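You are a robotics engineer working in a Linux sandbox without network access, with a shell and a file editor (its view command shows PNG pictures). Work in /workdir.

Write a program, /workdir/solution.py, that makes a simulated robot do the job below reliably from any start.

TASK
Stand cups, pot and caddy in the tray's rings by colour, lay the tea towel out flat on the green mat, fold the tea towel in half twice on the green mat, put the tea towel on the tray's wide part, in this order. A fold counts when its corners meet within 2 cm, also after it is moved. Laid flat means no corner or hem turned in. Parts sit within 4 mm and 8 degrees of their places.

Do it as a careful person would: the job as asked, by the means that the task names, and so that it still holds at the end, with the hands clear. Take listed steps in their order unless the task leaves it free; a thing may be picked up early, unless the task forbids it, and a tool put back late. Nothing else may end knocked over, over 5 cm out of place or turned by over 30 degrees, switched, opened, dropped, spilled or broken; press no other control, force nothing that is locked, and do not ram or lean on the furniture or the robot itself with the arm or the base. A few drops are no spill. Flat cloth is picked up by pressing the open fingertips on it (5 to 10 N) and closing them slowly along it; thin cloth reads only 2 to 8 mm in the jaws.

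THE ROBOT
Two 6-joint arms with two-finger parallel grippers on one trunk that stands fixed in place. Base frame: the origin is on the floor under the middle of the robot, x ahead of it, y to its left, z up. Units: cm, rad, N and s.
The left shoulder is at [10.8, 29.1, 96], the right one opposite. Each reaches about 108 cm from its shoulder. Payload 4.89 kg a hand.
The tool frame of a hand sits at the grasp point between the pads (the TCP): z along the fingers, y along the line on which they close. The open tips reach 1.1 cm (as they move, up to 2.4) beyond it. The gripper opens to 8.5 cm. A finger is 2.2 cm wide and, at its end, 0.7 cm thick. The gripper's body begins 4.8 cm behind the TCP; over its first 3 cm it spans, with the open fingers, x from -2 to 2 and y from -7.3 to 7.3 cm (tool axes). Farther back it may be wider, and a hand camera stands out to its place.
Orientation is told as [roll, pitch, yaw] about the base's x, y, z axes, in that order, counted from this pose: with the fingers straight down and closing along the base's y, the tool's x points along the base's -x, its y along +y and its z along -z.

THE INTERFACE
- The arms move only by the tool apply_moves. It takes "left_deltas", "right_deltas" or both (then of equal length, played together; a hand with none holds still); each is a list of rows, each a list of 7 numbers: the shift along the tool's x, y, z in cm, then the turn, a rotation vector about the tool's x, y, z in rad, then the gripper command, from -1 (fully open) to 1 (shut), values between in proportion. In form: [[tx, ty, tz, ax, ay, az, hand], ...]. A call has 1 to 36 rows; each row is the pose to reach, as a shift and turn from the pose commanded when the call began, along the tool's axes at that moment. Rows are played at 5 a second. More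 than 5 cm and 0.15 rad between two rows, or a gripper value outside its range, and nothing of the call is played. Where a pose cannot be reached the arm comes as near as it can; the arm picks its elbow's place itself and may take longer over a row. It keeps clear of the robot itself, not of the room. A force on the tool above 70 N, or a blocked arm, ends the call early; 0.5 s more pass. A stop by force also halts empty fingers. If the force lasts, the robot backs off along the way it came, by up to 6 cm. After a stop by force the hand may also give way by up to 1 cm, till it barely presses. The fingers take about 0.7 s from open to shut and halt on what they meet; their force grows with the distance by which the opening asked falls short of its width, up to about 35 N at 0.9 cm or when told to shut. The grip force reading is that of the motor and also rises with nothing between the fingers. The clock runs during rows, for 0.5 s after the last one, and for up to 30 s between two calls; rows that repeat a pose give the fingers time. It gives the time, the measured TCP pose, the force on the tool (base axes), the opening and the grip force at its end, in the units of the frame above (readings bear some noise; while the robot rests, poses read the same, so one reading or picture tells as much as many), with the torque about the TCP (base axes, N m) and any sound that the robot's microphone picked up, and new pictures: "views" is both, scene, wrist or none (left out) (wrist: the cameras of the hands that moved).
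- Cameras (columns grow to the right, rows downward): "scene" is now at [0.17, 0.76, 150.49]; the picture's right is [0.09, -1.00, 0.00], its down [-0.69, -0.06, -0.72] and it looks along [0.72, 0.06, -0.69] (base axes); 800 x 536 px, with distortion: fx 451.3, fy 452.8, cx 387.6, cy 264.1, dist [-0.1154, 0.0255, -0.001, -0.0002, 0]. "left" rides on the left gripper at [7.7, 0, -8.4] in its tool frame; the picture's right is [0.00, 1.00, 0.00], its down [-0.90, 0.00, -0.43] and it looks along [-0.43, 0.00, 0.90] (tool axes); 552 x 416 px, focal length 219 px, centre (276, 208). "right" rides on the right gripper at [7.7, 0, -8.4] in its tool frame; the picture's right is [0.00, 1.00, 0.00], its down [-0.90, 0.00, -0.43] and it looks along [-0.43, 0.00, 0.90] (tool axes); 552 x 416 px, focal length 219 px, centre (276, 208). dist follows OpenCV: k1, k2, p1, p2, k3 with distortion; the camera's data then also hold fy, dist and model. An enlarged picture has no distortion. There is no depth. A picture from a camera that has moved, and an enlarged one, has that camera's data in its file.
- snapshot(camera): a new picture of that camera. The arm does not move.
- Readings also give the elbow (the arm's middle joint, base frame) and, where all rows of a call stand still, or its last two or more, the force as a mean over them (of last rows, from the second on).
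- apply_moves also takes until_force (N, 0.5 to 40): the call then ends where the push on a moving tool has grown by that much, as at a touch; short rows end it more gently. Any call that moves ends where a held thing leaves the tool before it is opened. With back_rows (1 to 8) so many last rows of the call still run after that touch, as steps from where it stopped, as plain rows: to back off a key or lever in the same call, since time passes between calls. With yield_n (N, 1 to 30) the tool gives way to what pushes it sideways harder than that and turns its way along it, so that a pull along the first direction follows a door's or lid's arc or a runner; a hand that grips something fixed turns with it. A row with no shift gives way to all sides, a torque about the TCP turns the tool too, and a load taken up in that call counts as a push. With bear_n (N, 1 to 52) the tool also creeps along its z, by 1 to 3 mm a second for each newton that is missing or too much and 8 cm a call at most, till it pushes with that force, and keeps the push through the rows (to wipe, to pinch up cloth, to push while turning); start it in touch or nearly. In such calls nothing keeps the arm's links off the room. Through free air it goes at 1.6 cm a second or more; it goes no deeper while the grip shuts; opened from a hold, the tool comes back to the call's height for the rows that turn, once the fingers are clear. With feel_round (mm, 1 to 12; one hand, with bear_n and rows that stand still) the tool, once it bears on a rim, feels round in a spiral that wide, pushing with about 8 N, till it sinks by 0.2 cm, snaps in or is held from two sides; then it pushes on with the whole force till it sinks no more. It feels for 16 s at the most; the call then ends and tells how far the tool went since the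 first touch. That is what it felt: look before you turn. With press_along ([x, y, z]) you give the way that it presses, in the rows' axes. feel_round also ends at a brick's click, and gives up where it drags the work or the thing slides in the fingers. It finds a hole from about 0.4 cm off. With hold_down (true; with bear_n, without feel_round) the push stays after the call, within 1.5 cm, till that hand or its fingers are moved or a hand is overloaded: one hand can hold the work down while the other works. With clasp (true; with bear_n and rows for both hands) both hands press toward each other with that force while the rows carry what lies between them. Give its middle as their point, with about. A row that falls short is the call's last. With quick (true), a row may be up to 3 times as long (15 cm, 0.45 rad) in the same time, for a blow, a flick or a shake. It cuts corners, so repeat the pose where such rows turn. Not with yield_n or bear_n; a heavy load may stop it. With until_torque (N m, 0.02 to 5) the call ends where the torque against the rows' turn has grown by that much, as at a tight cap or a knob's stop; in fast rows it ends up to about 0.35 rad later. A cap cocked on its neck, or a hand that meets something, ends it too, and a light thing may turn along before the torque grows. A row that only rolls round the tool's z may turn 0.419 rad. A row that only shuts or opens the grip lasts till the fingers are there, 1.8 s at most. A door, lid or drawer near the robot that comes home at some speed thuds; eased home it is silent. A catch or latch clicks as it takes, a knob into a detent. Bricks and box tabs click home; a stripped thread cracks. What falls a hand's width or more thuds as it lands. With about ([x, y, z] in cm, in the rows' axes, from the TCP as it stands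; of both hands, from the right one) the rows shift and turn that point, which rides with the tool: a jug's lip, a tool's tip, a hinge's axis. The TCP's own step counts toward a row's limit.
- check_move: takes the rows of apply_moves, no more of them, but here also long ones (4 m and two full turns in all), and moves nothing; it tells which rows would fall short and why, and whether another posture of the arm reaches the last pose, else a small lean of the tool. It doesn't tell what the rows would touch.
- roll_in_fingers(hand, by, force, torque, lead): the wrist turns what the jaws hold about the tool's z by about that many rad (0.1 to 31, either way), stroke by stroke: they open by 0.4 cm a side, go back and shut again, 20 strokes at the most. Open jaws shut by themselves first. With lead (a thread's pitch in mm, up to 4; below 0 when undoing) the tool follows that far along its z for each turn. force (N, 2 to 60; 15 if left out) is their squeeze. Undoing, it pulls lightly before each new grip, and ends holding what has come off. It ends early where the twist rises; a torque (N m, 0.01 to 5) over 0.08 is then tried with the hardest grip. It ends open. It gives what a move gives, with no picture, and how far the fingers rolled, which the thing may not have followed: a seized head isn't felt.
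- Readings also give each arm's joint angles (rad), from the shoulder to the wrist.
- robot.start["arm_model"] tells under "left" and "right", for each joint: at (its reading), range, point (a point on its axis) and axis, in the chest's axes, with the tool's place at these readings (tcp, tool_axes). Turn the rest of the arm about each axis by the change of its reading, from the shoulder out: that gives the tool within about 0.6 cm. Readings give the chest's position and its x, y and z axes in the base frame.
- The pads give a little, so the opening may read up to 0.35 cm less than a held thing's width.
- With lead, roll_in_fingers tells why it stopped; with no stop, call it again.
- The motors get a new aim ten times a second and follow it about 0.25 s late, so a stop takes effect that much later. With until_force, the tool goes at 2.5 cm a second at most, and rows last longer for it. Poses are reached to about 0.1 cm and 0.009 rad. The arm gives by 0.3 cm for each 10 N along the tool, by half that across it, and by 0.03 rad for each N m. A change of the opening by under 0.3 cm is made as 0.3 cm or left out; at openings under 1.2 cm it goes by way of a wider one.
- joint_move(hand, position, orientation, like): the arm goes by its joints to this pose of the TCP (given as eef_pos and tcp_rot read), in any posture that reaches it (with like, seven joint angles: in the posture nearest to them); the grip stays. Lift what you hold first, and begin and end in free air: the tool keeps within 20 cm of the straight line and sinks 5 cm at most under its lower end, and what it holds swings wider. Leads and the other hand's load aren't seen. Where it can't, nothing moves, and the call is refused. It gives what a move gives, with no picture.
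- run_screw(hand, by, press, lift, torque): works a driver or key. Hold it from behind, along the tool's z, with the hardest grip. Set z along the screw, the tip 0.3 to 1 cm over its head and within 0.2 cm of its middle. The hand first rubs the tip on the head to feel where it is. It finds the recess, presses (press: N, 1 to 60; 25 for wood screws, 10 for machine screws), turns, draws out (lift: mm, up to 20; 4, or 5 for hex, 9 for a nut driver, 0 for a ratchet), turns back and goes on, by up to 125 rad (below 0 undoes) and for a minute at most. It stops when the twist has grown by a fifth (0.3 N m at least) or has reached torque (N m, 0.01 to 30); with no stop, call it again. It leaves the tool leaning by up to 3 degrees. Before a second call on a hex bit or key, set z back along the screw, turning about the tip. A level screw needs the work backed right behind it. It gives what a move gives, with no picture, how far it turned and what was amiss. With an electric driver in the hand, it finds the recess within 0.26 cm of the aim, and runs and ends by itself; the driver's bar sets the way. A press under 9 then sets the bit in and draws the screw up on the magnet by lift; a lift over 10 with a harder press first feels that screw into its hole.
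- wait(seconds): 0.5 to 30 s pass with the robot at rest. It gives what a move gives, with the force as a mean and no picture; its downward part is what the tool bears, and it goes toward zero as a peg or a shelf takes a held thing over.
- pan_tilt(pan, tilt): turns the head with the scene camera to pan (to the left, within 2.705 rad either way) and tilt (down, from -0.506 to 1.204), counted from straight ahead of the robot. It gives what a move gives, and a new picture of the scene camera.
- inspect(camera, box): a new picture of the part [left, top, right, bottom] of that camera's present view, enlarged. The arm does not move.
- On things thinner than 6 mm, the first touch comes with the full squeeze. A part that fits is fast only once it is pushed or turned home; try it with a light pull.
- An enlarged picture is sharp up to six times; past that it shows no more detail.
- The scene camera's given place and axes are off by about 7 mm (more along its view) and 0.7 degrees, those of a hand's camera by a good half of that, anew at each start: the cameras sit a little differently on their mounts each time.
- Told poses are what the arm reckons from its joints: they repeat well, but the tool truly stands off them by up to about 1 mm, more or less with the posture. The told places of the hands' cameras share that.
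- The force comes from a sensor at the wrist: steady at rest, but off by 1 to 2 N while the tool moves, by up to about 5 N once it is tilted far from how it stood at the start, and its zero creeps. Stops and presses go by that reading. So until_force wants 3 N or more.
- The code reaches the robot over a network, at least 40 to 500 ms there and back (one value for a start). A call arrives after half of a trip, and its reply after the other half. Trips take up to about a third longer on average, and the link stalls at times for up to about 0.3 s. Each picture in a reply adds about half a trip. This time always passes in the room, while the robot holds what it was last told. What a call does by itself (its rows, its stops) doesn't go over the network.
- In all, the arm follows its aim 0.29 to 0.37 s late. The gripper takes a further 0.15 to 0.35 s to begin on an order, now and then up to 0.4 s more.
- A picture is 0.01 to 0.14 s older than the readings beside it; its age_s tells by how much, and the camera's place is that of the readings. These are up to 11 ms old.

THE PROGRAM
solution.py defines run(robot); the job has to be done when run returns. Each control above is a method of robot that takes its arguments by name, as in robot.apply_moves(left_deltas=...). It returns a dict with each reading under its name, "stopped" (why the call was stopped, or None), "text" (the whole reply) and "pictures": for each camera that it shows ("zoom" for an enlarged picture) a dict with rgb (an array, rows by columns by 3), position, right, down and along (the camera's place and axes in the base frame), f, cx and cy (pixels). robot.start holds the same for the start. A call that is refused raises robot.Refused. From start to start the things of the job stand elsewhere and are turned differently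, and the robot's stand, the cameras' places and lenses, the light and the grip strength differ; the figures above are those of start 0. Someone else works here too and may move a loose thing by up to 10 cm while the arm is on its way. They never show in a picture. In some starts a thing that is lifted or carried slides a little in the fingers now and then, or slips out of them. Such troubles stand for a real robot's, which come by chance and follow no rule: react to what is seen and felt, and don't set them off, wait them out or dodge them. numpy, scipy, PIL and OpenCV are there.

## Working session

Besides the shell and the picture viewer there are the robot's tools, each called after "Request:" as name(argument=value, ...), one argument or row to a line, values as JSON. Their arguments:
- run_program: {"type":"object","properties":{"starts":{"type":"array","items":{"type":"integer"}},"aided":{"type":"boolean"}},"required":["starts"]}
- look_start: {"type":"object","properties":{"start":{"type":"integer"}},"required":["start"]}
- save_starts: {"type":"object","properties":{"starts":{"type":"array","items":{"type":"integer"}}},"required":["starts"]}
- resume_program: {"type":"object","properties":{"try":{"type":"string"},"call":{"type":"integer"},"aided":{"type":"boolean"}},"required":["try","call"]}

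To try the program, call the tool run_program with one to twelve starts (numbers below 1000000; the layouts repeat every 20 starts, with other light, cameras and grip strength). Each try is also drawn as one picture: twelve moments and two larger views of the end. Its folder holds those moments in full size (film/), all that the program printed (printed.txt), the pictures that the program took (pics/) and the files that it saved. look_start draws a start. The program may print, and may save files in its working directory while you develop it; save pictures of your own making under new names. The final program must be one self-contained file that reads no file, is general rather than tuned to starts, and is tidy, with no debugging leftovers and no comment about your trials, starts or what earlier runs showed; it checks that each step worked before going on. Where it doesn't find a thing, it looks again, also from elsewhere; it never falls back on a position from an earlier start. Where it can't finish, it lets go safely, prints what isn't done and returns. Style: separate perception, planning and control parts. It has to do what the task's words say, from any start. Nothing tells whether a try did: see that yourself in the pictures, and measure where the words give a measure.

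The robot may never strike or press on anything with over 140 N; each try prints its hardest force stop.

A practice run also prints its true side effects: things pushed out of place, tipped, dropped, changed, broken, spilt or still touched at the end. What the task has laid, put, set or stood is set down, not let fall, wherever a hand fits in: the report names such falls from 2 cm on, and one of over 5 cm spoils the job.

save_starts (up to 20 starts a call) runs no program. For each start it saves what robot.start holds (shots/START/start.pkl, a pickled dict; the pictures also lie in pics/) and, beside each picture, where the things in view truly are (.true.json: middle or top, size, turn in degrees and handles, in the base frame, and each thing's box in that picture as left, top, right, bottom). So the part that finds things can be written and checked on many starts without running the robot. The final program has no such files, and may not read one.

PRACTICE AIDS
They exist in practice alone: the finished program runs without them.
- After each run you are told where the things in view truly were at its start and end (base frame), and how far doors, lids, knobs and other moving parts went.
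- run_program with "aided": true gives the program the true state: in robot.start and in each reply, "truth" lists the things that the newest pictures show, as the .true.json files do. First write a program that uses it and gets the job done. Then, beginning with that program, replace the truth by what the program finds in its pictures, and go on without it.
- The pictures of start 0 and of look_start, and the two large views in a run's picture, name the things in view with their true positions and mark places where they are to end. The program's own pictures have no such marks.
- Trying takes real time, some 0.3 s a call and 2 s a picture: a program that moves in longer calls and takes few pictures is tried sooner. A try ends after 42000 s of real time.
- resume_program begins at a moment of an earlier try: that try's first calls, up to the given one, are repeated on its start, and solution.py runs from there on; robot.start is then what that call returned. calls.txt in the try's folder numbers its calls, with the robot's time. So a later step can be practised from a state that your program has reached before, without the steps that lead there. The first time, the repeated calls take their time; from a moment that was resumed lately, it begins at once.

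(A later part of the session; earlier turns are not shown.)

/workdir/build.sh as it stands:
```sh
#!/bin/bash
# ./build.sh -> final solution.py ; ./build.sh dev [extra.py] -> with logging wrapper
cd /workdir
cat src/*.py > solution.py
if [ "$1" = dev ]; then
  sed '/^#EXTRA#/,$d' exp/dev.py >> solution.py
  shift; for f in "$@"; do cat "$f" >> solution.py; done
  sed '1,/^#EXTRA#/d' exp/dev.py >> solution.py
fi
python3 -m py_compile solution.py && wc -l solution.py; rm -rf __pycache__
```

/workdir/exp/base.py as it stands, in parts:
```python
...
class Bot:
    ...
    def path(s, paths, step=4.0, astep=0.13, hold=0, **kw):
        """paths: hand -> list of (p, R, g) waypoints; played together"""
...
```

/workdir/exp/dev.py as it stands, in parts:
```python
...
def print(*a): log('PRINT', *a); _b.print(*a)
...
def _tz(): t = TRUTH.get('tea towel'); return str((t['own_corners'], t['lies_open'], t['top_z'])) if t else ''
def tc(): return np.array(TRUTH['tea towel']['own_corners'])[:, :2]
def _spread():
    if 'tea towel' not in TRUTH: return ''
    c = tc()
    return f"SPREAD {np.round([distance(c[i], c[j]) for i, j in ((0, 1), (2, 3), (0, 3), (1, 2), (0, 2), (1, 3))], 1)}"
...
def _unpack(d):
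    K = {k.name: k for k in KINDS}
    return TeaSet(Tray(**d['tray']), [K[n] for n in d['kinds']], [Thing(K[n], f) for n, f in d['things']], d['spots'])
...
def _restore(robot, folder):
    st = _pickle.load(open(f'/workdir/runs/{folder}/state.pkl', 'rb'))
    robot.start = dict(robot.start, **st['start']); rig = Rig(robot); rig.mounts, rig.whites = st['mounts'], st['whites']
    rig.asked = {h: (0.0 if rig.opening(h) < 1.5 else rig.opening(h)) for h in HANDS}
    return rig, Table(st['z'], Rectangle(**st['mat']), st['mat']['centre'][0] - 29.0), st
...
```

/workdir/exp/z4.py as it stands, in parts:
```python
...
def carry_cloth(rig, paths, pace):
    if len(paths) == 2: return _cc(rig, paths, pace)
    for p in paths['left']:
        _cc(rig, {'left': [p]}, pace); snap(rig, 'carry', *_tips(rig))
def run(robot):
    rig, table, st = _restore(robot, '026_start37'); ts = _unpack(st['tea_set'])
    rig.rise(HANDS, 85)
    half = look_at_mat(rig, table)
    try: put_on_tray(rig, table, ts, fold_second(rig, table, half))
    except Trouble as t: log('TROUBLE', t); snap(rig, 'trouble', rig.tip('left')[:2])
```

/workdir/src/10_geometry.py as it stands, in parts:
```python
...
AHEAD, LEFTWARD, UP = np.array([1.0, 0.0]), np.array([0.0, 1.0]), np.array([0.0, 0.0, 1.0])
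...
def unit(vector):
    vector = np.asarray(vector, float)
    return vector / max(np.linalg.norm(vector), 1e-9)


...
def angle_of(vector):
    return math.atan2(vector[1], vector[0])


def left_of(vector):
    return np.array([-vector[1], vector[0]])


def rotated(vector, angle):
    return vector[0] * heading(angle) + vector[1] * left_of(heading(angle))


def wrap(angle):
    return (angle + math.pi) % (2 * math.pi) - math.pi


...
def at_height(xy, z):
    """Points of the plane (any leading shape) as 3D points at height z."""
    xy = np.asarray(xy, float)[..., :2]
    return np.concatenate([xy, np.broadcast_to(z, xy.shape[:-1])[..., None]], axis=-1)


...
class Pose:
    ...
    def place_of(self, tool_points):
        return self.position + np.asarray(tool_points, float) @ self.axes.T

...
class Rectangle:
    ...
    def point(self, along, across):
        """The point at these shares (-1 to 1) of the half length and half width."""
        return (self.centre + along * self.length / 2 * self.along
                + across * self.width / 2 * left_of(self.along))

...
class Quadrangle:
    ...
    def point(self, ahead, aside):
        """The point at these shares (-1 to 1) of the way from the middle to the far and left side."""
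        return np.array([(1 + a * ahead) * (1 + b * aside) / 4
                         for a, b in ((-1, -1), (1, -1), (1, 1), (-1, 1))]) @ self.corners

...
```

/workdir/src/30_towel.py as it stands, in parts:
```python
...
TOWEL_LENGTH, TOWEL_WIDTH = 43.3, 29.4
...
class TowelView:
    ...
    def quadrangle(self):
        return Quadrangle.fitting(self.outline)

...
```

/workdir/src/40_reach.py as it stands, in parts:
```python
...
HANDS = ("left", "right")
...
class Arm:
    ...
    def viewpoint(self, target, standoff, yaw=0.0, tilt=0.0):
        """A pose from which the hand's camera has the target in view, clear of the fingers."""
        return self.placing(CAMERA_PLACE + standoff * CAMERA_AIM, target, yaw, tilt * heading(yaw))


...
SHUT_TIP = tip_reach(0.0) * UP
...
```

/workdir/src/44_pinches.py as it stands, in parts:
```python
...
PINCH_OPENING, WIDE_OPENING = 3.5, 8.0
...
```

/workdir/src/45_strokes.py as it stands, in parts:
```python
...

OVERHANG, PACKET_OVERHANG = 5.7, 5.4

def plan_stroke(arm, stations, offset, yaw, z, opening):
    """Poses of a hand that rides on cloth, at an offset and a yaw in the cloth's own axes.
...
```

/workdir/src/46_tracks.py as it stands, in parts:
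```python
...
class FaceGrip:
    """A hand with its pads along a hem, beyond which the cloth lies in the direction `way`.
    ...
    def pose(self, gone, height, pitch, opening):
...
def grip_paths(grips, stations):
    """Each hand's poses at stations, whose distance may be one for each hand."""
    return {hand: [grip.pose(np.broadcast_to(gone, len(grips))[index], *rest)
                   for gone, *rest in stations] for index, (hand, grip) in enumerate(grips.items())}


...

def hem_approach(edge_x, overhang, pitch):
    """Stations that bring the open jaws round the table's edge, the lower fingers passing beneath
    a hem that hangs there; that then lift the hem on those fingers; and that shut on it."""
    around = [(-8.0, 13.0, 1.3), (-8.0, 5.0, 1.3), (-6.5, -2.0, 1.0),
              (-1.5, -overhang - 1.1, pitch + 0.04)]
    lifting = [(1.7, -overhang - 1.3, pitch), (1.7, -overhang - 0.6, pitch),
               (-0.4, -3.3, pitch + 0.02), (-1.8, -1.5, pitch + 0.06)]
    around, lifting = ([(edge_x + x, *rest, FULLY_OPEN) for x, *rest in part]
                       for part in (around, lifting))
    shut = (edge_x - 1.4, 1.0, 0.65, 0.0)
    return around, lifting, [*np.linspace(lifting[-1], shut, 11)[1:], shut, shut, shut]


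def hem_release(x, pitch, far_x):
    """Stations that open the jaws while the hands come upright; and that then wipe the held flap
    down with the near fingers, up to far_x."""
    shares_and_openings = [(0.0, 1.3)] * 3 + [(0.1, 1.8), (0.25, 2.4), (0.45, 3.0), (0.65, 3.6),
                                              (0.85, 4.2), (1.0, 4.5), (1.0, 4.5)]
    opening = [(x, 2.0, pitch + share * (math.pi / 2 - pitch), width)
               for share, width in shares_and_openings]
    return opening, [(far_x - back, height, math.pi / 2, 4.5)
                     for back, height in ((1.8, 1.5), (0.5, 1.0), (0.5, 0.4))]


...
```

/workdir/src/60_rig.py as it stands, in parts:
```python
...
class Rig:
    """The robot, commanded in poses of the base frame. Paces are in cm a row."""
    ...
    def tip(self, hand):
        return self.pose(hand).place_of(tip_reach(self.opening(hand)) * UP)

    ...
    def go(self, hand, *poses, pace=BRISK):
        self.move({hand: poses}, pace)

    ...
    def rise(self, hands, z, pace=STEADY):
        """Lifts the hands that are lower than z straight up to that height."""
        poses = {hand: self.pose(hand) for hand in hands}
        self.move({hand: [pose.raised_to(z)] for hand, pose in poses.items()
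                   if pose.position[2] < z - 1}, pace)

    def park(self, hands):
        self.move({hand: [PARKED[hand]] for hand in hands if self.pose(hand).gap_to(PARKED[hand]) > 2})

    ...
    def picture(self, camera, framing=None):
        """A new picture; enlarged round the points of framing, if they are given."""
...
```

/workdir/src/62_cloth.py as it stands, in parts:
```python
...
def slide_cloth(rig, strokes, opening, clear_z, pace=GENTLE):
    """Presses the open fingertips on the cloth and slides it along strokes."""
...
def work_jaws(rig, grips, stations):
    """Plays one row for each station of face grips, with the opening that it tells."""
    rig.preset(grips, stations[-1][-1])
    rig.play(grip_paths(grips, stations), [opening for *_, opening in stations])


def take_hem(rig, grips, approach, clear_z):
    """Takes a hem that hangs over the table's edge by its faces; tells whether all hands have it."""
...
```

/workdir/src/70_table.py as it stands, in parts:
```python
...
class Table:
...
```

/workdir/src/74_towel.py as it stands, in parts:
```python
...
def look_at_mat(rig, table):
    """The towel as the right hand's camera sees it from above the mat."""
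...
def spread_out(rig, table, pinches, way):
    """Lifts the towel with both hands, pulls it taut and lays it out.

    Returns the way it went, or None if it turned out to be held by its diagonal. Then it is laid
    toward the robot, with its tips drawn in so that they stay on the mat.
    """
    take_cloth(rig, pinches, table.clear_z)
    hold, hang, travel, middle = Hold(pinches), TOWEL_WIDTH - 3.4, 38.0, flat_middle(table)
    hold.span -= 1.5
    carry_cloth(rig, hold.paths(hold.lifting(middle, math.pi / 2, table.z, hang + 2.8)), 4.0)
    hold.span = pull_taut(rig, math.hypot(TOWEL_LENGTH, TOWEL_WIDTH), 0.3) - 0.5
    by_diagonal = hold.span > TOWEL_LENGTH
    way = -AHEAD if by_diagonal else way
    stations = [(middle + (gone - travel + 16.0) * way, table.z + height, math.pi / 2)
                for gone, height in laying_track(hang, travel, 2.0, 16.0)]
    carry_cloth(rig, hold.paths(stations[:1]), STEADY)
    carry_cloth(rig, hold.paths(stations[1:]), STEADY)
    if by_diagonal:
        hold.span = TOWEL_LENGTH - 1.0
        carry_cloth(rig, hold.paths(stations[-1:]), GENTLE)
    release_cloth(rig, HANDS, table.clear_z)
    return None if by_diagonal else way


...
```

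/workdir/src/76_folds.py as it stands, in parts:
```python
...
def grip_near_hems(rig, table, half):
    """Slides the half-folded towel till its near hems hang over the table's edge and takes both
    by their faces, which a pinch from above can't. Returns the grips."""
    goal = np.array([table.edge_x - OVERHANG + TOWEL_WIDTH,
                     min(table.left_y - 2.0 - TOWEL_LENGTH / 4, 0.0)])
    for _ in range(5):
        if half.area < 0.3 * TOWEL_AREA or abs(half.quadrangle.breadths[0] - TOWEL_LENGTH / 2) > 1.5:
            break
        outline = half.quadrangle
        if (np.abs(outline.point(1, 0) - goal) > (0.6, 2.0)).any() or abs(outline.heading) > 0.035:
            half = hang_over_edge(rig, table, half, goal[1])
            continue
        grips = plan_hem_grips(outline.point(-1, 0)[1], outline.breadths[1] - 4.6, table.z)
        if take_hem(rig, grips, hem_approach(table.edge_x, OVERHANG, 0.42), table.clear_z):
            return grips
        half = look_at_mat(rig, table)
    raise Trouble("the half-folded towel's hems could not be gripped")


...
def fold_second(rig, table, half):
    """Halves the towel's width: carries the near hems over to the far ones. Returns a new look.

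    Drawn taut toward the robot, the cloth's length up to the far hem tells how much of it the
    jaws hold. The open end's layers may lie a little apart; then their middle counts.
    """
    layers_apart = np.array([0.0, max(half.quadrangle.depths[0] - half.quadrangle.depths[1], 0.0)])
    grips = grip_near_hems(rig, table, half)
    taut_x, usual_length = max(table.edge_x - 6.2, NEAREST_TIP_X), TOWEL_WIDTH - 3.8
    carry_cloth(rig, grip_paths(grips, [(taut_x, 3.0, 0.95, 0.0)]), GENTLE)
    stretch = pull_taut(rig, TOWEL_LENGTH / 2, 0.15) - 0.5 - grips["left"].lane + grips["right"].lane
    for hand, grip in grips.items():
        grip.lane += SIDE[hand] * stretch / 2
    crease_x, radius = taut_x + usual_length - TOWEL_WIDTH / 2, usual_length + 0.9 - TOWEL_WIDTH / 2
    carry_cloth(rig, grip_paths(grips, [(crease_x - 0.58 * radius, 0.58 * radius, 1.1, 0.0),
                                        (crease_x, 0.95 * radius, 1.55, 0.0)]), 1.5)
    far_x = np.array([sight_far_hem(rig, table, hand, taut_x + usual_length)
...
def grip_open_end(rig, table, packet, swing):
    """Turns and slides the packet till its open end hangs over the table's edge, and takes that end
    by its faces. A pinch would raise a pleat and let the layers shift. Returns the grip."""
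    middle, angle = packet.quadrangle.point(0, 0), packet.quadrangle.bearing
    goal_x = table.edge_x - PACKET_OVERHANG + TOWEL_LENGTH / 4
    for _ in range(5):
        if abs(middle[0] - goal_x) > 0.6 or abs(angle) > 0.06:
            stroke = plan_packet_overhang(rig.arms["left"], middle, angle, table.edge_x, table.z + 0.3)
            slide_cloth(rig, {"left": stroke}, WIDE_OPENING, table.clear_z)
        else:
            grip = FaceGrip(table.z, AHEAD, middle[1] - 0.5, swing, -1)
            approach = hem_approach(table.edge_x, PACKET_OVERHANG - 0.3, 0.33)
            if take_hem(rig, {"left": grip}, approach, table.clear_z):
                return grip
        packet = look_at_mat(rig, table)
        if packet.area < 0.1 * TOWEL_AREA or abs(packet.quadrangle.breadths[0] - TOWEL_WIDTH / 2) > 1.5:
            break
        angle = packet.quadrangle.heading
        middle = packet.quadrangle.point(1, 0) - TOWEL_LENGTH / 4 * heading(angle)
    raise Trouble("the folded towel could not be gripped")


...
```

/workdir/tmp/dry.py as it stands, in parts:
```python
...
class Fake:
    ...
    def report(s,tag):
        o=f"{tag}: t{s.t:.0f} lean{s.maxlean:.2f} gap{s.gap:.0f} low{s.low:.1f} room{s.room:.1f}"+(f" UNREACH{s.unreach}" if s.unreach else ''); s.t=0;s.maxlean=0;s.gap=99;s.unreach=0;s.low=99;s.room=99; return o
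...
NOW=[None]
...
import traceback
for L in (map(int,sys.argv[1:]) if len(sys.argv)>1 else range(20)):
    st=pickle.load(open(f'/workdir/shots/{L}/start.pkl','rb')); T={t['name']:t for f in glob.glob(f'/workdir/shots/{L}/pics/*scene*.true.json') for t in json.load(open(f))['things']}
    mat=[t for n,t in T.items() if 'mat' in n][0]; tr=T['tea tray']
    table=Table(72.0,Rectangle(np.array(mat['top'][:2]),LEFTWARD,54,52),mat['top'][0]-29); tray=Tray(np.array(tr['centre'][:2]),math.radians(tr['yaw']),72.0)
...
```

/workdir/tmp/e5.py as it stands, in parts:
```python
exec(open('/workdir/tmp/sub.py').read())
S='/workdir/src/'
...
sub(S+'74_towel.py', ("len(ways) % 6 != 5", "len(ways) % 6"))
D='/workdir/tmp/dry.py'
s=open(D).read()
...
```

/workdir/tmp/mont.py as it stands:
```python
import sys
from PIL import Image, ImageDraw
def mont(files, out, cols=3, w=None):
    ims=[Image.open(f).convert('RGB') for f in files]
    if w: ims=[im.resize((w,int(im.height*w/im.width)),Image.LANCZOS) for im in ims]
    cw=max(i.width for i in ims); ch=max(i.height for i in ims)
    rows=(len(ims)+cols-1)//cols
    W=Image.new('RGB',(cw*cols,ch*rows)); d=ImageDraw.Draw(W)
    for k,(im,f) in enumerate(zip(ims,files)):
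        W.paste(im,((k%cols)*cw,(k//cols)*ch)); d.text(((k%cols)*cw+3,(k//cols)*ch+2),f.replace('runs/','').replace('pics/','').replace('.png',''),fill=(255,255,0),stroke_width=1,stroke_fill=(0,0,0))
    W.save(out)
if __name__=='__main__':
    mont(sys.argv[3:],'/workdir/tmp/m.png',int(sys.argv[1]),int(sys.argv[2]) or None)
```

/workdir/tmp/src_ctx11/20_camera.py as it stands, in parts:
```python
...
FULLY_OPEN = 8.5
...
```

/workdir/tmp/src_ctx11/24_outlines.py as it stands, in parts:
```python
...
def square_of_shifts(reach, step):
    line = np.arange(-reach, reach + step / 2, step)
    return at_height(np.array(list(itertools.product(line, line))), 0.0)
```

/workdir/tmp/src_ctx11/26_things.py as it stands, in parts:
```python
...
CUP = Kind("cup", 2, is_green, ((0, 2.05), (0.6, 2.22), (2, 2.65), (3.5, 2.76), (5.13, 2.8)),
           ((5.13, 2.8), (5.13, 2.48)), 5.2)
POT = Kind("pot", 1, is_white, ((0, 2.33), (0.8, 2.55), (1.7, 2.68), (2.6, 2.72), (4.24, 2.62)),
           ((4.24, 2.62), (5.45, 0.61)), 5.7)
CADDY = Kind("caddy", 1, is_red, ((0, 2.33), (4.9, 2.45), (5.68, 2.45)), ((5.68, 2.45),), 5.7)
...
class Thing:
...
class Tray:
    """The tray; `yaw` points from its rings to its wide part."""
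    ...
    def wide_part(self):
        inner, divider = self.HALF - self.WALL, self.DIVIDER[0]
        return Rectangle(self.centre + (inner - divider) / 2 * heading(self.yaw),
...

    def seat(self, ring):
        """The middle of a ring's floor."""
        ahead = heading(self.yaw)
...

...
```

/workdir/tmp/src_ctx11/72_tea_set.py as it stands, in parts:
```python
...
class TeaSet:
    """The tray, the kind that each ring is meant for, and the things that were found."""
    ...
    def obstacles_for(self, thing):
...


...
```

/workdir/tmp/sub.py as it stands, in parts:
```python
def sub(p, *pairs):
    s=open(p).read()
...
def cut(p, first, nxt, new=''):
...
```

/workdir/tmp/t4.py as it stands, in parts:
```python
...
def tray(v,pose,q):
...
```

```bash
cd /workdir
python3 - <<'E'
exec(open('tmp/sub.py').read())
cut('src/46_tracks.py','def hem_approach','def hem_release','''def hem_approach(edge_x, overhang, under, pitch):
    """Stations that bring the open jaws round the table's edge, the lower fingers passing beneath
    a hem that hangs there and that far under the table; that then lift the hem on those fingers;
    and that shut on it. Any slack left in it would be pinched into a pleat."""
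    low = -overhang - 0.55 - (under + 0.3) * math.tan(pitch)
    around = [(-8.0, 13.0, 1.3), (-8.0, 5.0, 1.3), (-6.5, -2.0, 1.0), (-1.5, low + 0.4, pitch + 0.04)]
    lifting = [(under, low, pitch), (under, low + 1.0, pitch), (-0.2, -3.5, pitch + 0.02),
               (-1.8, -1.5, pitch + 0.06)]
    around, lifting = ([(edge_x + x, *rest, FULLY_OPEN) for x, *rest in part]
                       for part in (around, lifting))
    shut = (edge_x - 1.4, 1.0, 0.65, 0.0)
    return around, lifting, [*np.linspace(lifting[-1], shut, 11)[1:], shut, shut, shut]


''')
sub('src/45_strokes.py',('OVERHANG, PACKET_OVERHANG = 5.7, 5.4','OVERHANG, PACKET_OVERHANG = 4.9, 5.1'))
sub('src/76_folds.py',('hem_approach(table.edge_x, OVERHANG, 0.42)','hem_approach(table.edge_x, OVERHANG + 0.1, 2.7, 0.42)'),('PACKET_OVERHANG - 0.3, 0.33','PACKET_OVERHANG, 1.9, 0.33'),('TOWEL_WIDTH - 3.8','TOWEL_WIDTH - 3.4'))
E
cat > exp/z6.py <<'E'
RUN = int(_os.path.basename(_os.getcwd()).split('_')[0]) if 'start' in _os.getcwd() else 0
def snap(rig, tag, c=None, r=12, z=74.0, cam='scene'):
    c = tc().mean(axis=0) if c is None else c
    rig.picture(cam, at_height(c + square_of_shifts(r, 2 * r)[:, :2], z)); log('SNAP', tag, _tz(), _spread())
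def side(rig, tag, target):
    """the right hand's camera looks at the left hand's load"""
    p = rig.pose('right'); rig.picture('right', target + np.array([[0, 0, 14], [0, 0, -14], [10, 10, 0], [-10, -10, 0]])); log('SNAP', tag, _tz(), _spread())
def watch_pose(rig, target, frm):
    d = unit(target[:2] - np.array(frm)); return rig.arms['right'].viewpoint(target, 42.0, angle_of(d), 1.35)
DIAG = math.atan2(TOWEL_WIDTH, TOWEL_LENGTH)
VARIANTS = {'closed edge': (math.pi, 0.0), 'open edge': (0.0, 0.0), 'closed corner': (math.pi, DIAG), 'open corner': (0.0, DIAG)}
def transfer(rig, table, ts, packet, name, hang_pitch=0.6, end_pitch=1.0, beyond=3.0):
    flip, off = VARIANTS[name]; log('VARIANT', name)
    half_len = math.hypot(TOWEL_LENGTH, TOWEL_WIDTH) / 4 if off else TOWEL_LENGTH / 4
    over = 5.6 if off else 5.1
    rig.park(HANDS); arm = rig.arms['left']; tray = ts.tray
    middle, angle = packet.quadrangle.point(0, 0), wrap(packet.quadrangle.bearing + flip + off)
    turned = (max(middle[0] + 1.5, table.edge_x + 13.5), middle[1], 0.0); end = (table.edge_x - over + half_len, middle[1], 0.0)
    stroke = plan_stroke(arm, [*np.linspace((*middle, angle), turned, 7), end], (0.0, 0.0), math.pi / 2 * (1 if flip else -1) - off, table.z + 0.3, WIDE_OPENING)
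    slide_cloth(rig, {'left': stroke}, WIDE_OPENING, table.clear_z)
    v = look_at_mat(rig, table); snap(rig, 'overhang', np.array([table.edge_x + 5, middle[1]]))
    o = v.outline; far = o[np.argmax(o[:, 0])]; log('far', far, 'want', end[0] + half_len, middle[1])
    place = tray.wide_part; way = rotated(place.along * np.sign(place.along @ (AHEAD - LEFTWARD)), off)
    grip = FaceGrip(table.z, AHEAD, middle[1], 0.0, -1)
    ok = take_hem(rig, {'left': grip}, hem_approach(table.edge_x, 5.1, 1.9, 0.33), table.clear_z)
    snap(rig, 'jaws', rig.tip('left')[:2] + (5, 0))
    held = 3.3; hang = 2 * half_len - held - 0.8
    carry_cloth(rig, grip_paths({'left': grip}, [(table.edge_x + x, h, p, 0.0) for x, h, p in ((-1.0, 8.0, 0.7), (6.0, hang, hang_pitch), (12.0, hang + 9.0, hang_pitch))]), 2.0)
    g = FaceGrip(table.z, way, place.centre @ left_of(way), 0.0, -1); mid = place.centre @ way
    last = mid - half_len + held; start = mid + half_len + beyond - 1.0
    while g.pose(start, hang, hang_pitch, 0.0).place_of(SHUT_TIP)[0] > table.mat.centre[0] + 23.0: start -= 0.25
    log('start beyond tail', start - mid - half_len)
    carry_cloth(rig, grip_paths({'left': g}, [(mid, hang + 9.0, hang_pitch, 0.0)]), 2.0)
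    tgt = at_height(place.centre, table.z + 12)
    rig.go('right', watch_pose(rig, tgt, (80, -30))); side(rig, 'hang', tgt + 6 * UP)
    floor = 0.6
    st = [(start, hang + 4.0, hang_pitch), (start, hang + floor + 1.2, hang_pitch), (start - 7.0, hang + floor - 1.2, hang_pitch)]
    st2 = [(last + 0.35 * (start - last), 0.62 * hang, (hang_pitch + end_pitch) / 2)]
    st3 = [(last + 1.5, 5.0, end_pitch), (last, 1.8, end_pitch)]
    for part, pace in ((st[:2], 2.0), (st[2:], 1.5), (st2, 1.5), (st3, 1.2)):
        carry_cloth(rig, grip_paths({'left': g}, [(*s, 0.0) for s in part]), pace); side(rig, 'lay', tgt - 3 * UP)
    work_jaws(rig, {'left': g}, [*((last, 1.8, end_pitch, op) for op in (1.3, 1.3, 1.3, 1.8, 2.4, 2.4)), *np.linspace((last, 1.8, end_pitch, 2.4), (last - held - 0.3, 2.0, end_pitch, 2.4), 9)[1:]])
    rig.rise(['left'], table.clear_z); side(rig, 'laid', tgt - 8 * UP)
    rig.park(['right']); look_at_wide_part(rig, tray)
PLAN = {37: 'closed edge', 38: 'open corner', 39: 'closed corner', 40: 'open edge'}
def run(robot):
    rig, table, st = _restore(robot, '026_start37'); ts = _unpack(st['tea_set'])
    rig.rise(HANDS, 85)
    try:
        packet = look_at_mat(rig, table)
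        if packet.area > 450: packet = fold_second(rig, table, packet)
        transfer(rig, table, ts, packet, PLAN[RUN])
    except Trouble as t: log('TROUBLE', t); snap(rig, 'trouble', rig.tip('left')[:2])
E
cat > tmp/t_z6.py <<'E'
src=open('/workdir/tmp/dry.py').read().split('for L in (map')[0]; exec(src)
import os as _os
log=print; _tz=_spread=lambda:''
exec(open('/workdir/exp/z6.py').read().split('def run(')[0])
snap=side=lambda *a,**k:None
L=17
st=pickle.load(open(f'/workdir/shots/{L}/start.pkl','rb')); T={t['name']:t for f in glob.glob(f'/workdir/shots/{L}/pics/*scene*.true.json') for t in json.load(open(f))['things']}
mat=[t for n,t in T.items() if 'mat' in n][0]; tr=T['tea tray']
table=Table(72.0,Rectangle(np.array(mat['top'][:2]),LEFTWARD,54,52),mat['top'][0]-29); tray=Tray(np.array(tr['centre'][:2]),math.radians(tr['yaw']),72.0)
ts=TeaSet(tray,[CUP,CUP,POT,CADDY],[],np.zeros((0,2))); ts.things=[Thing(k,tray.seat(i)) for i,k in enumerate(ts.kinds)]
OB=ts.obstacles_for(None)
look_at_wide_part=lambda *a:0
for name in VARIANTS:
    f=Fake(st); rig=Rig(f); NOW[0]=Rectangle(np.array([66,-11.]),LEFTWARD,21.7,14.3); pk=look_at_mat(rig,table); f.report('')
    transfer(rig,table,ts,pk,name); print(f.report(name))
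print(watch_pose(rig,at_height(tray.wide_part.centre,84),(80,-30)))
E
python3 tmp/t_z6.py x
```

```text
VARIANT closed edge
far [ 73.15 -19.56] want 71.55 -10.999901040963255
start beyond tail 0.5000000000000036
closed edge: t80 lean1.35 gap17 low0.7 room9.7
VARIANT open edge
far [ 73.15 -19.56] want 71.55 -10.999901040963255
start beyond tail 0.5000000000000036
open edge: t78 lean1.35 gap17 low0.7 room9.7
VARIANT closed corner
far [ 73.15 -19.56] want 75.56892240807787 -10.999901040963255
start beyond tail 0.24999999999999645
closed corner: t80 lean1.35 gap8 low0.7 room13.2
VARIANT open corner
far [ 73.15 -19.56] want 75.56892240807787 -10.999901040963255
start beyond tail 0.24999999999999645
open corner: t81 lean1.35 gap8 low0.7 room13.2
Pose(position=array([86.19, -9.98, 88.64]), yaw=1.2709594590075992, lean=array([0.4 , 1.29]))
```

```bash
cd /workdir; ./build.sh dev exp/z6.py; ls runs | tail -2
```

```text
2696 solution.py
035_start37
036_start37
```

Request:
resume_program(
  try="027_start37",
  call=137,
  aided=true,
)

```text
start 37: the program ran to its end; ended at 505 s after 59 calls; force stops 0; side effects: none; picture: runs/037_start37/film.png
truly, at the start (base frame, cm): tea tray middle [95.8, 24.4, 73.0], turned -92.0 degrees; small tea cup middle [70.5, 5.3, 74.6], turned -90.0 degrees; small tea cup middle [90.5, 3.4, 74.6], turned -65.0 degrees; sugar pot middle [62.7, 5.6, 74.8], turned -92.0 degrees; tea caddy middle [81.2, 3.5, 74.8], turned 44.0 degrees; tea towel middle [63.9, 26.6, 74.1], its own corners [[61.7, 40.2, 72.1], [57.3, 31.6, 72.1], [70.2, 13.3, 72.2], [72.6, 16.9, 72.1]], 24% lying open; green mat top [84.0, -25.2, 72.0], turned -90.0 degrees; tray's wide part top [95.7, 20.7, 72.6], turned -92.0 degrees
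truly, at the end (base frame, cm): tea tray middle [95.8, 24.4, 73.0], turned -92.0 degrees; small tea cup middle [92.7, 34.6, 75.2], turned -90.0 degrees; small tea cup middle [85.9, 34.8, 75.2], turned -65.0 degrees; sugar pot middle [99.5, 34.5, 75.4], turned -93.0 degrees; tea caddy middle [106.4, 34.2, 75.4], turned 35.0 degrees; tea towel middle [94.5, 20.1, 73.1], its own corners [[105.2, 26.5, 73.2], [105.1, 26.7, 72.7], [104.4, 26.7, 72.7], [105.3, 25.6, 73.4]], 26% lying open; green mat top [84.0, -25.2, 72.0], turned -90.0 degrees; tray's wide part top [95.7, 20.7, 72.6], turned -92.0 degrees; folded yellow t-shirt middle [68.8, -71.4, 75.1], turned 1.0 degrees; folded yellow t-shirt middle [68.5, -71.6, 73.0], turned -1.0 degrees
```

```bash
cd /workdir; R=runs/037_start37; grep -v "pic " $R/log.txt | cut -c1-250; python3 tmp/mont.py 4 400 $(ls $R/pics/*zoom.png | tail -12)
```

```text
WALL 21:38:59
  1 real    2 t 345.9 n1 l [62.98, 23.58, 96.0] [-0.   0.  -0.6] F[-0.8, 0.5, -0.8] w2.85 g0.1 r [73.3, -25.38, 114.14] [ 0. -0.  0.] F[-0.4, 0.7, -0.8] w2.85 g0.1 
   > look_at_mat top1 area 660 [ 75.26 -17.01] d[29.67 29.93] b[21.81 21.93] skew 0.1 dir 90 mf 0.3 lack [ 0.3  0.1 -0.1  0.1] SPREAD [28.9 29.8  0.5  0.6 29.5 29.2]
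STAGE fold_second after call 2
STAGE hang_over_edge after call 2
  3 real    7 t 350.7 n16 l [70.36, -7.98, 77.0] [ 0.    0.   -1.58] F[-0.6, 0.6, -0.6] w8.0 g0.0 r [70.37, -26.05, 76.86] [-0.   -0.01  1.57] F[-0.1, 0.6, 0.0] w8.03 g0.1 
  4 real   11 t 352.9 n6 l [70.47, -7.88, 73.87] [ 0.    0.   -1.58] F[-0.9, -0.2, -0.3] w8.0 g0.0 r [70.46, -26.13, 73.86] [0.   0.   1.57] F[-0.3, 0.5, -0.4] w8.03 g0.1 
  5 real   45 t 358.3 n22 l [59.84, -2.15, 73.51] [ 0.01 -0.01 -1.57] F[1.5, 0.3, 4.9] w8.07 g1.9 r [59.77, -20.32, 73.55] [-0.01  0.01  1.57] F[2.0, 0.8, 6.3] w8.0 g3.0 
  6 real   54 t 359.9 n6 l [59.77, -2.16, 79.78] [ 0.   -0.01 -1.57] F[-1.0, 0.1, -1.4] w8.0 g0.0 r [59.76, -20.37, 79.79] [-0.01  0.01  1.57] F[-0.2, 0.4, -1.1] w8.11 g0.2 stopped in row 4 (right hand): the held thing left the tool; the comma
  7 real   58 t 361.8 n4 l [59.83, -2.16, 85.08] [ 0.01 -0.01 -1.57] F[-0.6, -0.3, -0.8] w8.0 g0.0 r [59.75, -20.33, 85.09] [-0.    0.01  1.57] F[0.0, 0.5, -1.3] w8.11 g0.0 
  8 real   62 t 365.7 n14 l [62.99, 23.69, 95.98] [-0.01 -0.   -0.6 ] F[-0.5, -1.2, -0.6] w8.0 g0.1 r [73.11, -25.22, 114.21] [ 0.   -0.01  0.  ] F[0.0, 0.3, -1.3] w8.11 g0.2 
   > look_at_mat top2 area 460 [ 68.99 -11.28] d[20.83 20.98] b[21.76 21.53] skew 0.2 dir 90 mf 0.3 lack [0.1 0.3 0.1 0.1] SPREAD [24.5 25.   0.4  0.6 25.1 24.4]
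 10 real   67 t 370.7 n16 l [50.92, -2.55, 87.12] [ 0.27 -0.21 -1.63] F[0.0, 1.0, 0.4] w8.46 g0.1 r [50.76, -19.7, 87.17] [-0.27  0.05  1.56] F[0.0, 0.0, -0.3] w8.5 g0.1 
 11 real   71 t 374.4 n13 l [54.4, -2.43, 69.83] [ 1.12 -0.09 -1.77] F[0.0, 1.3, 5.8] w8.46 g0.1 r [54.32, -19.65, 69.83] [-1.11  0.02  1.53] F[-1.6, -1.0, -0.4] w8.5 g0.1 
 12 real   89 t 379.5 n20 l [54.32, -2.51, 74.75] [ 1.11 -0.1  -1.76] F[-0.1, 1.8, 4.4] w8.46 g0.0 r [54.23, -19.56, 74.79] [-1.1   0.02  1.53] F[-1.1, -1.0, -1.0] w8.5 g0.1 
 13 real  113 t 383.1 n13 l [51.73, -2.24, 74.54] [ 0.93 -0.13 -1.75] F[-0.2, 1.7, 4.2] w0.23 g24.5 r [51.73, -19.53, 74.55] [-0.92  0.04  1.53] F[-0.4, -0.7, -0.7] w0.23 g24.4 
   > take_hem (True, [0.23, 0.23])
 14 real  135 t 385.7 n8 l [47.3, -2.17, 76.98] [ 0.63 -0.18 -1.7 ] F[0.6, 1.7, 2.1] w0.23 g24.6 r [47.35, -19.55, 76.99] [-0.62  0.04  1.54] F[-0.1, -0.1, -0.8] w0.23 g24.7 
 15 real  152 t 387.8 n18 l [47.32, -1.78, 76.99] [ 0.63 -0.18 -1.7 ] F[-0.2, -1.0, 3.4] w0.23 g25.0 r [47.37, -19.87, 77.0] [-0.62  0.03  1.55] F[0.0, 2.3, -1.1] w0.23 g24.6 stopped in row 6 (left hand): the force on the tool changed by as much
   > pull_taut 17.668613433513475
 16 real  183 t 392.0 n14 l [60.04, -2.09, 85.92] [ 0.02 -0.22 -1.58] F[-0.5, 0.8, -0.8] w0.23 g25.0 r [60.01, -19.68, 86.03] [-0.03  0.05  1.57] F[-0.4, 0.4, -1.1] w0.23 g24.9 
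   > sight_far_hem ('left', np.float64(74.75), np.float64(73.74), [[60.0, -21.4], [73.0, -22.4], [73.7, -22.3], [59.9, -21.2]])
   > sight_far_hem ('right', np.float64(74.75), np.float64(73.55), [[60.0, -21.4], [73.0, -22.4], [73.7, -22.3], [59.9, -21.2]])
 19 real  219 t 397.0 n15 l [70.28, -2.06, 75.95] [-0.59 -0.18 -1.45] F[0.4, -1.8, -3.8] w0.23 g24.5 r [69.89, -19.66, 75.88] [0.58 0.04 1.6 ] F[-1.7, 0.7, -0.3] w0.23 g24.6 
 20 real  232 t 400.0 n10 l [71.28, -2.2, 76.11] [-0.   -0.22 -1.57] F[-0.1, -0.4, -1.5] w4.49 g0.1 r [70.93, -19.71, 76.22] [0.   0.04 1.57] F[-0.1, 0.4, -0.9] w4.52 g0.0 
 21 real  241 t 404.4 n17 l [75.56, -2.14, 74.72] [ 0.   -0.22 -1.58] F[-0.2, -0.7, 3.7] w4.52 g1.1 r [75.29, -19.64, 74.65] [0.   0.05 1.57] F[0.0, 0.3, 2.0] w4.52 g0.1 
 22 real  249 t 406.6 n6 l [75.53, -2.09, 84.93] [ 0.   -0.22 -1.58] F[-0.6, 0.2, -2.5] w4.52 g0.2 r [75.24, -19.66, 85.02] [0.   0.05 1.57] F[0.0, 0.5, -1.1] w4.52 g0.0 
 23 real  254 t 410.4 n14 l [63.0, 23.58, 96.07] [-0.   0.  -0.6] F[-1.1, 0.5, -0.7] w4.49 g0.0 r [73.18, -25.4, 114.11] [-0.   -0.01  0.01] F[0.1, 0.2, -1.5] w4.52 g0.1 
   > look_at_mat top3 area 326 [ 66.11 -11.17] d[14.5 14.9] b[21.72 21.92] skew 0.4 dir 89 mf 0.3 lack [0.2 0.4 0.5 0.3] SPREAD [0.6 1.  0.5 0.6 0.5 0.7]
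   > fold_second PACKET ([[73.4, -21.9, 72.6], [73.1, -22.4, 72.3], [73.7, -22.3, 72.2], [72.9, -21.7, 72.8]], 0.27, 74.0)
VARIANT closed edge
 25 real  257 t 414.2 n11 l [47.85, 61.99, 103.92] [-0.01  0.    0.  ] F[-0.6, 0.2, -0.3] w4.49 g0.1 r [49.89, -49.86, 104.0] [0. 0. 0.] F[0.3, 0.8, -0.7] w4.52 g0.0 
 26 real  262 t 419.3 n21 l [66.25, -11.03, 76.83] [ 0.01  0.   -0.01] F[-1.5, 0.6, -0.3] w8.0 g0.1 
 27 real  265 t 421.3 n5 l [66.14, -11.16, 73.99] [-0.    0.   -0.01] F[-1.0, 0.4, -0.3] w8.0 g0.2 
 28 real  312 t 427.5 n26 l [60.86, -11.2, 73.65] [-0.01  0.    1.57] F[1.2, 0.6, 4.8] w8.11 g1.5 
 29 real  325 t 429.9 n6 l [60.81, -11.19, 84.71] [-0.    0.    1.57] F[-1.6, 0.2, -1.4] w8.0 g0.0 
 30 real  330 t 434.5 n18 l [62.98, 23.56, 96.14] [-0.   0.  -0.6] F[-1.3, 0.2, -0.3] w8.0 g0.0 r [73.25, -25.49, 114.08] [0. 0. 0.] F[-0.4, 0.2, -0.1] w4.52 g0.1 
   > look_at_mat top4 area 201 [ 65.34 -10.99] d[13.84 13.23] b[14.57 14.56] skew 0.4 dir 89 mf 0.2 lack [ 0.3  0.3  0.3 -0. ] SPREAD [0.7 1.  0.4 0.6 0.6 0.8]
SNAP overhang ([[71.5, -3.9, 72.6], [72.1, -4.2, 72.3], [72.0, -3.6, 72.2], [71.3, -4.3, 72.8]], 0.25, 73.8) SPREAD [0.7 1.  0.4 0.6 0.6 0.8]
far [ 72.33 -17.01] want 71.50348074567259 -11.16504763443585
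 33 real  334 t 438.6 n10 r [49.96, -49.95, 103.97] [ 0. -0.  0.] F[0.1, 0.9, -0.3] w4.52 g0.1 
 34 real  338 t 443.3 n19 l [51.12, -10.43, 87.29] [-0.27 -0.01  1.53] F[-0.6, 1.0, 1.2] w8.5 g0.0 
 35 real  339 t 444.5 n1 l [50.81, -11.15, 87.14] [-0.27 -0.    1.57] F[-1.2, 0.9, 1.1] w8.5 g0.1 
 36 real  343 t 448.1 n13 l [53.98, -11.14, 70.48] [-1.19 -0.    1.57] F[-1.1, 1.3, 6.8] w8.5 g0.0 
 37 real  359 t 452.6 n17 l [53.86, -11.16, 74.79] [-1.19  0.01  1.57] F[-0.2, 2.2, 6.1] w8.5 g0.1 
 38 real  384 t 456.3 n13 l [51.68, -11.19, 74.56] [-0.92 -0.    1.57] F[-0.4, 1.4, 4.9] w0.31 g24.7 
   > take_hem (True, [0.31])
SNAP jaws ([[71.3, -4.0, 72.6], [71.8, -4.3, 72.3], [71.7, -3.6, 72.2], [71.1, -4.4, 72.8]], 0.25, 75.2) SPREAD [0.6 1.  0.4 0.7 0.6 0.7]
 40 real  421 t 461.4 n18 l [65.09, -11.17, 99.88] [-0.97 -0.    1.57] F[-0.7, 1.4, 4.6] w0.31 g24.8 
start beyond tail 0.25000000000000355
 41 real  460 t 467.1 n24 l [93.93, 20.44, 99.88] [-0.97  0.01  1.54] F[-1.2, 1.0, 4.4] w0.31 g25.0 
 42 real  493 t 471.8 n18 r [82.54, -14.31, 90.39] [ 0.34 -1.18  0.9 ] F[-1.5, -3.0, -1.2] w4.52 g0.0 
 43 real  504 t 473.3 n3 r [86.2, -10.15, 88.77] [-0.   -1.35  1.27] F[-2.9, -3.6, -1.2] w4.52 g0.0 
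SNAP hang ([[98.9, 25.8, 80.9], [96.9, 26.4, 80.4], [96.1, 25.3, 79.0], [99.3, 26.0, 81.6]], 0.09, 100.5) SPREAD [2.1 3.3 0.4 1.4 2.8 2.4]
 45 real  528 t 476.9 n11 l [104.89, 20.18, 92.79] [-0.97 -0.    1.54] F[-0.8, 1.7, 5.7] w0.31 g24.8 
SNAP lay ([[109.4, 25.6, 73.8], [107.3, 25.9, 73.2], [106.7, 25.1, 73.0], [109.8, 25.8, 74.4]], 0.09, 93.4) SPREAD [2.1 3.2 0.4 1.  2.7 2.5]
 47 real  549 t 479.8 n7 l [97.85, 20.47, 90.35] [-0.97  0.01  1.54] F[-0.5, 1.7, 4.8] w0.31 g25.1 
SNAP lay ([[105.1, 26.1, 72.9], [105.1, 26.1, 72.7], [104.4, 26.0, 72.8], [105.7, 25.4, 73.0]], 0.13, 90.9) SPREAD [0.  1.4 0.9 0.7 0.7 0.9]
 49 real  570 t 482.6 n7 l [93.22, 20.6, 84.7] [-0.77  0.    1.54] F[-0.5, 1.2, 3.8] w0.31 g24.4 
SNAP lay ([[105.3, 26.7, 73.2], [105.2, 26.7, 72.7], [104.4, 26.6, 72.7], [105.8, 25.9, 73.3]], 0.18, 85.4) SPREAD [0.1 1.6 0.9 0.8 0.9 1. ]
 51 real  603 t 486.5 n12 l [86.95, 20.84, 75.95] [-0.57  0.    1.54] F[0.7, 1.5, 5.8] w0.31 g25.2 
SNAP lay ([[105.9, 26.4, 73.3], [105.8, 26.6, 72.7], [105.1, 26.6, 72.7], [106.0, 25.5, 73.4]], 0.25, 76.8) SPREAD [0.2 1.4 0.9 0.7 0.8 1.1]
 53 real  632 t 490.9 n14 l [84.36, 20.86, 76.64] [-0.56 -0.01  1.54] F[-1.0, 1.0, 2.5] w2.42 g0.0 
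 54 real  642 t 492.9 n5 l [84.34, 20.87, 85.09] [-0.56 -0.01  1.54] F[-0.3, 0.8, 2.7] w2.42 g0.0 
SNAP laid ([[105.2, 26.5, 73.2], [105.1, 26.7, 72.7], [104.4, 26.7, 72.7], [105.3, 25.6, 73.4]], 0.26, 75.1) SPREAD [0.2 1.4 0.9 0.7 0.8 1.1]
 56 real  648 t 498.2 n18 r [53.82, -45.87, 102.31] [ 0.13 -0.07  0.13] F[-0.1, 0.3, -0.8] w4.52 g0.0 
 57 real  649 t 499.8 n3 r [50.02, -49.97, 103.99] [0. 0. 0.] F[-0.1, 0.4, -0.6] w4.52 g0.1 
 58 real  654 t 504.3 n17 l [93.06, 21.14, 95.16] [-0.03 -0.12 -0.  ] F[-1.2, -0.2, 0.9] w2.42 g0.0 
   > look_at_wide_part TRAY ([[105.2, 26.5, 73.2], [105.1, 26.7, 72.7], [104.4, 26.7, 72.7], [105.3, 25.6, 73.4]], 0.26, 75.1)
   > look_at_wide_part top5 area 350 [94.71 20.17] d[21.86 23.58] b[17.24 13.5 ] skew 2.8 dir 82 mf 1.9 lack [ 0.3  0.2  0.4 -0.1] SPREAD [0.2 1.4 0.9 0.7 0.8 1.1]
END real 655
```

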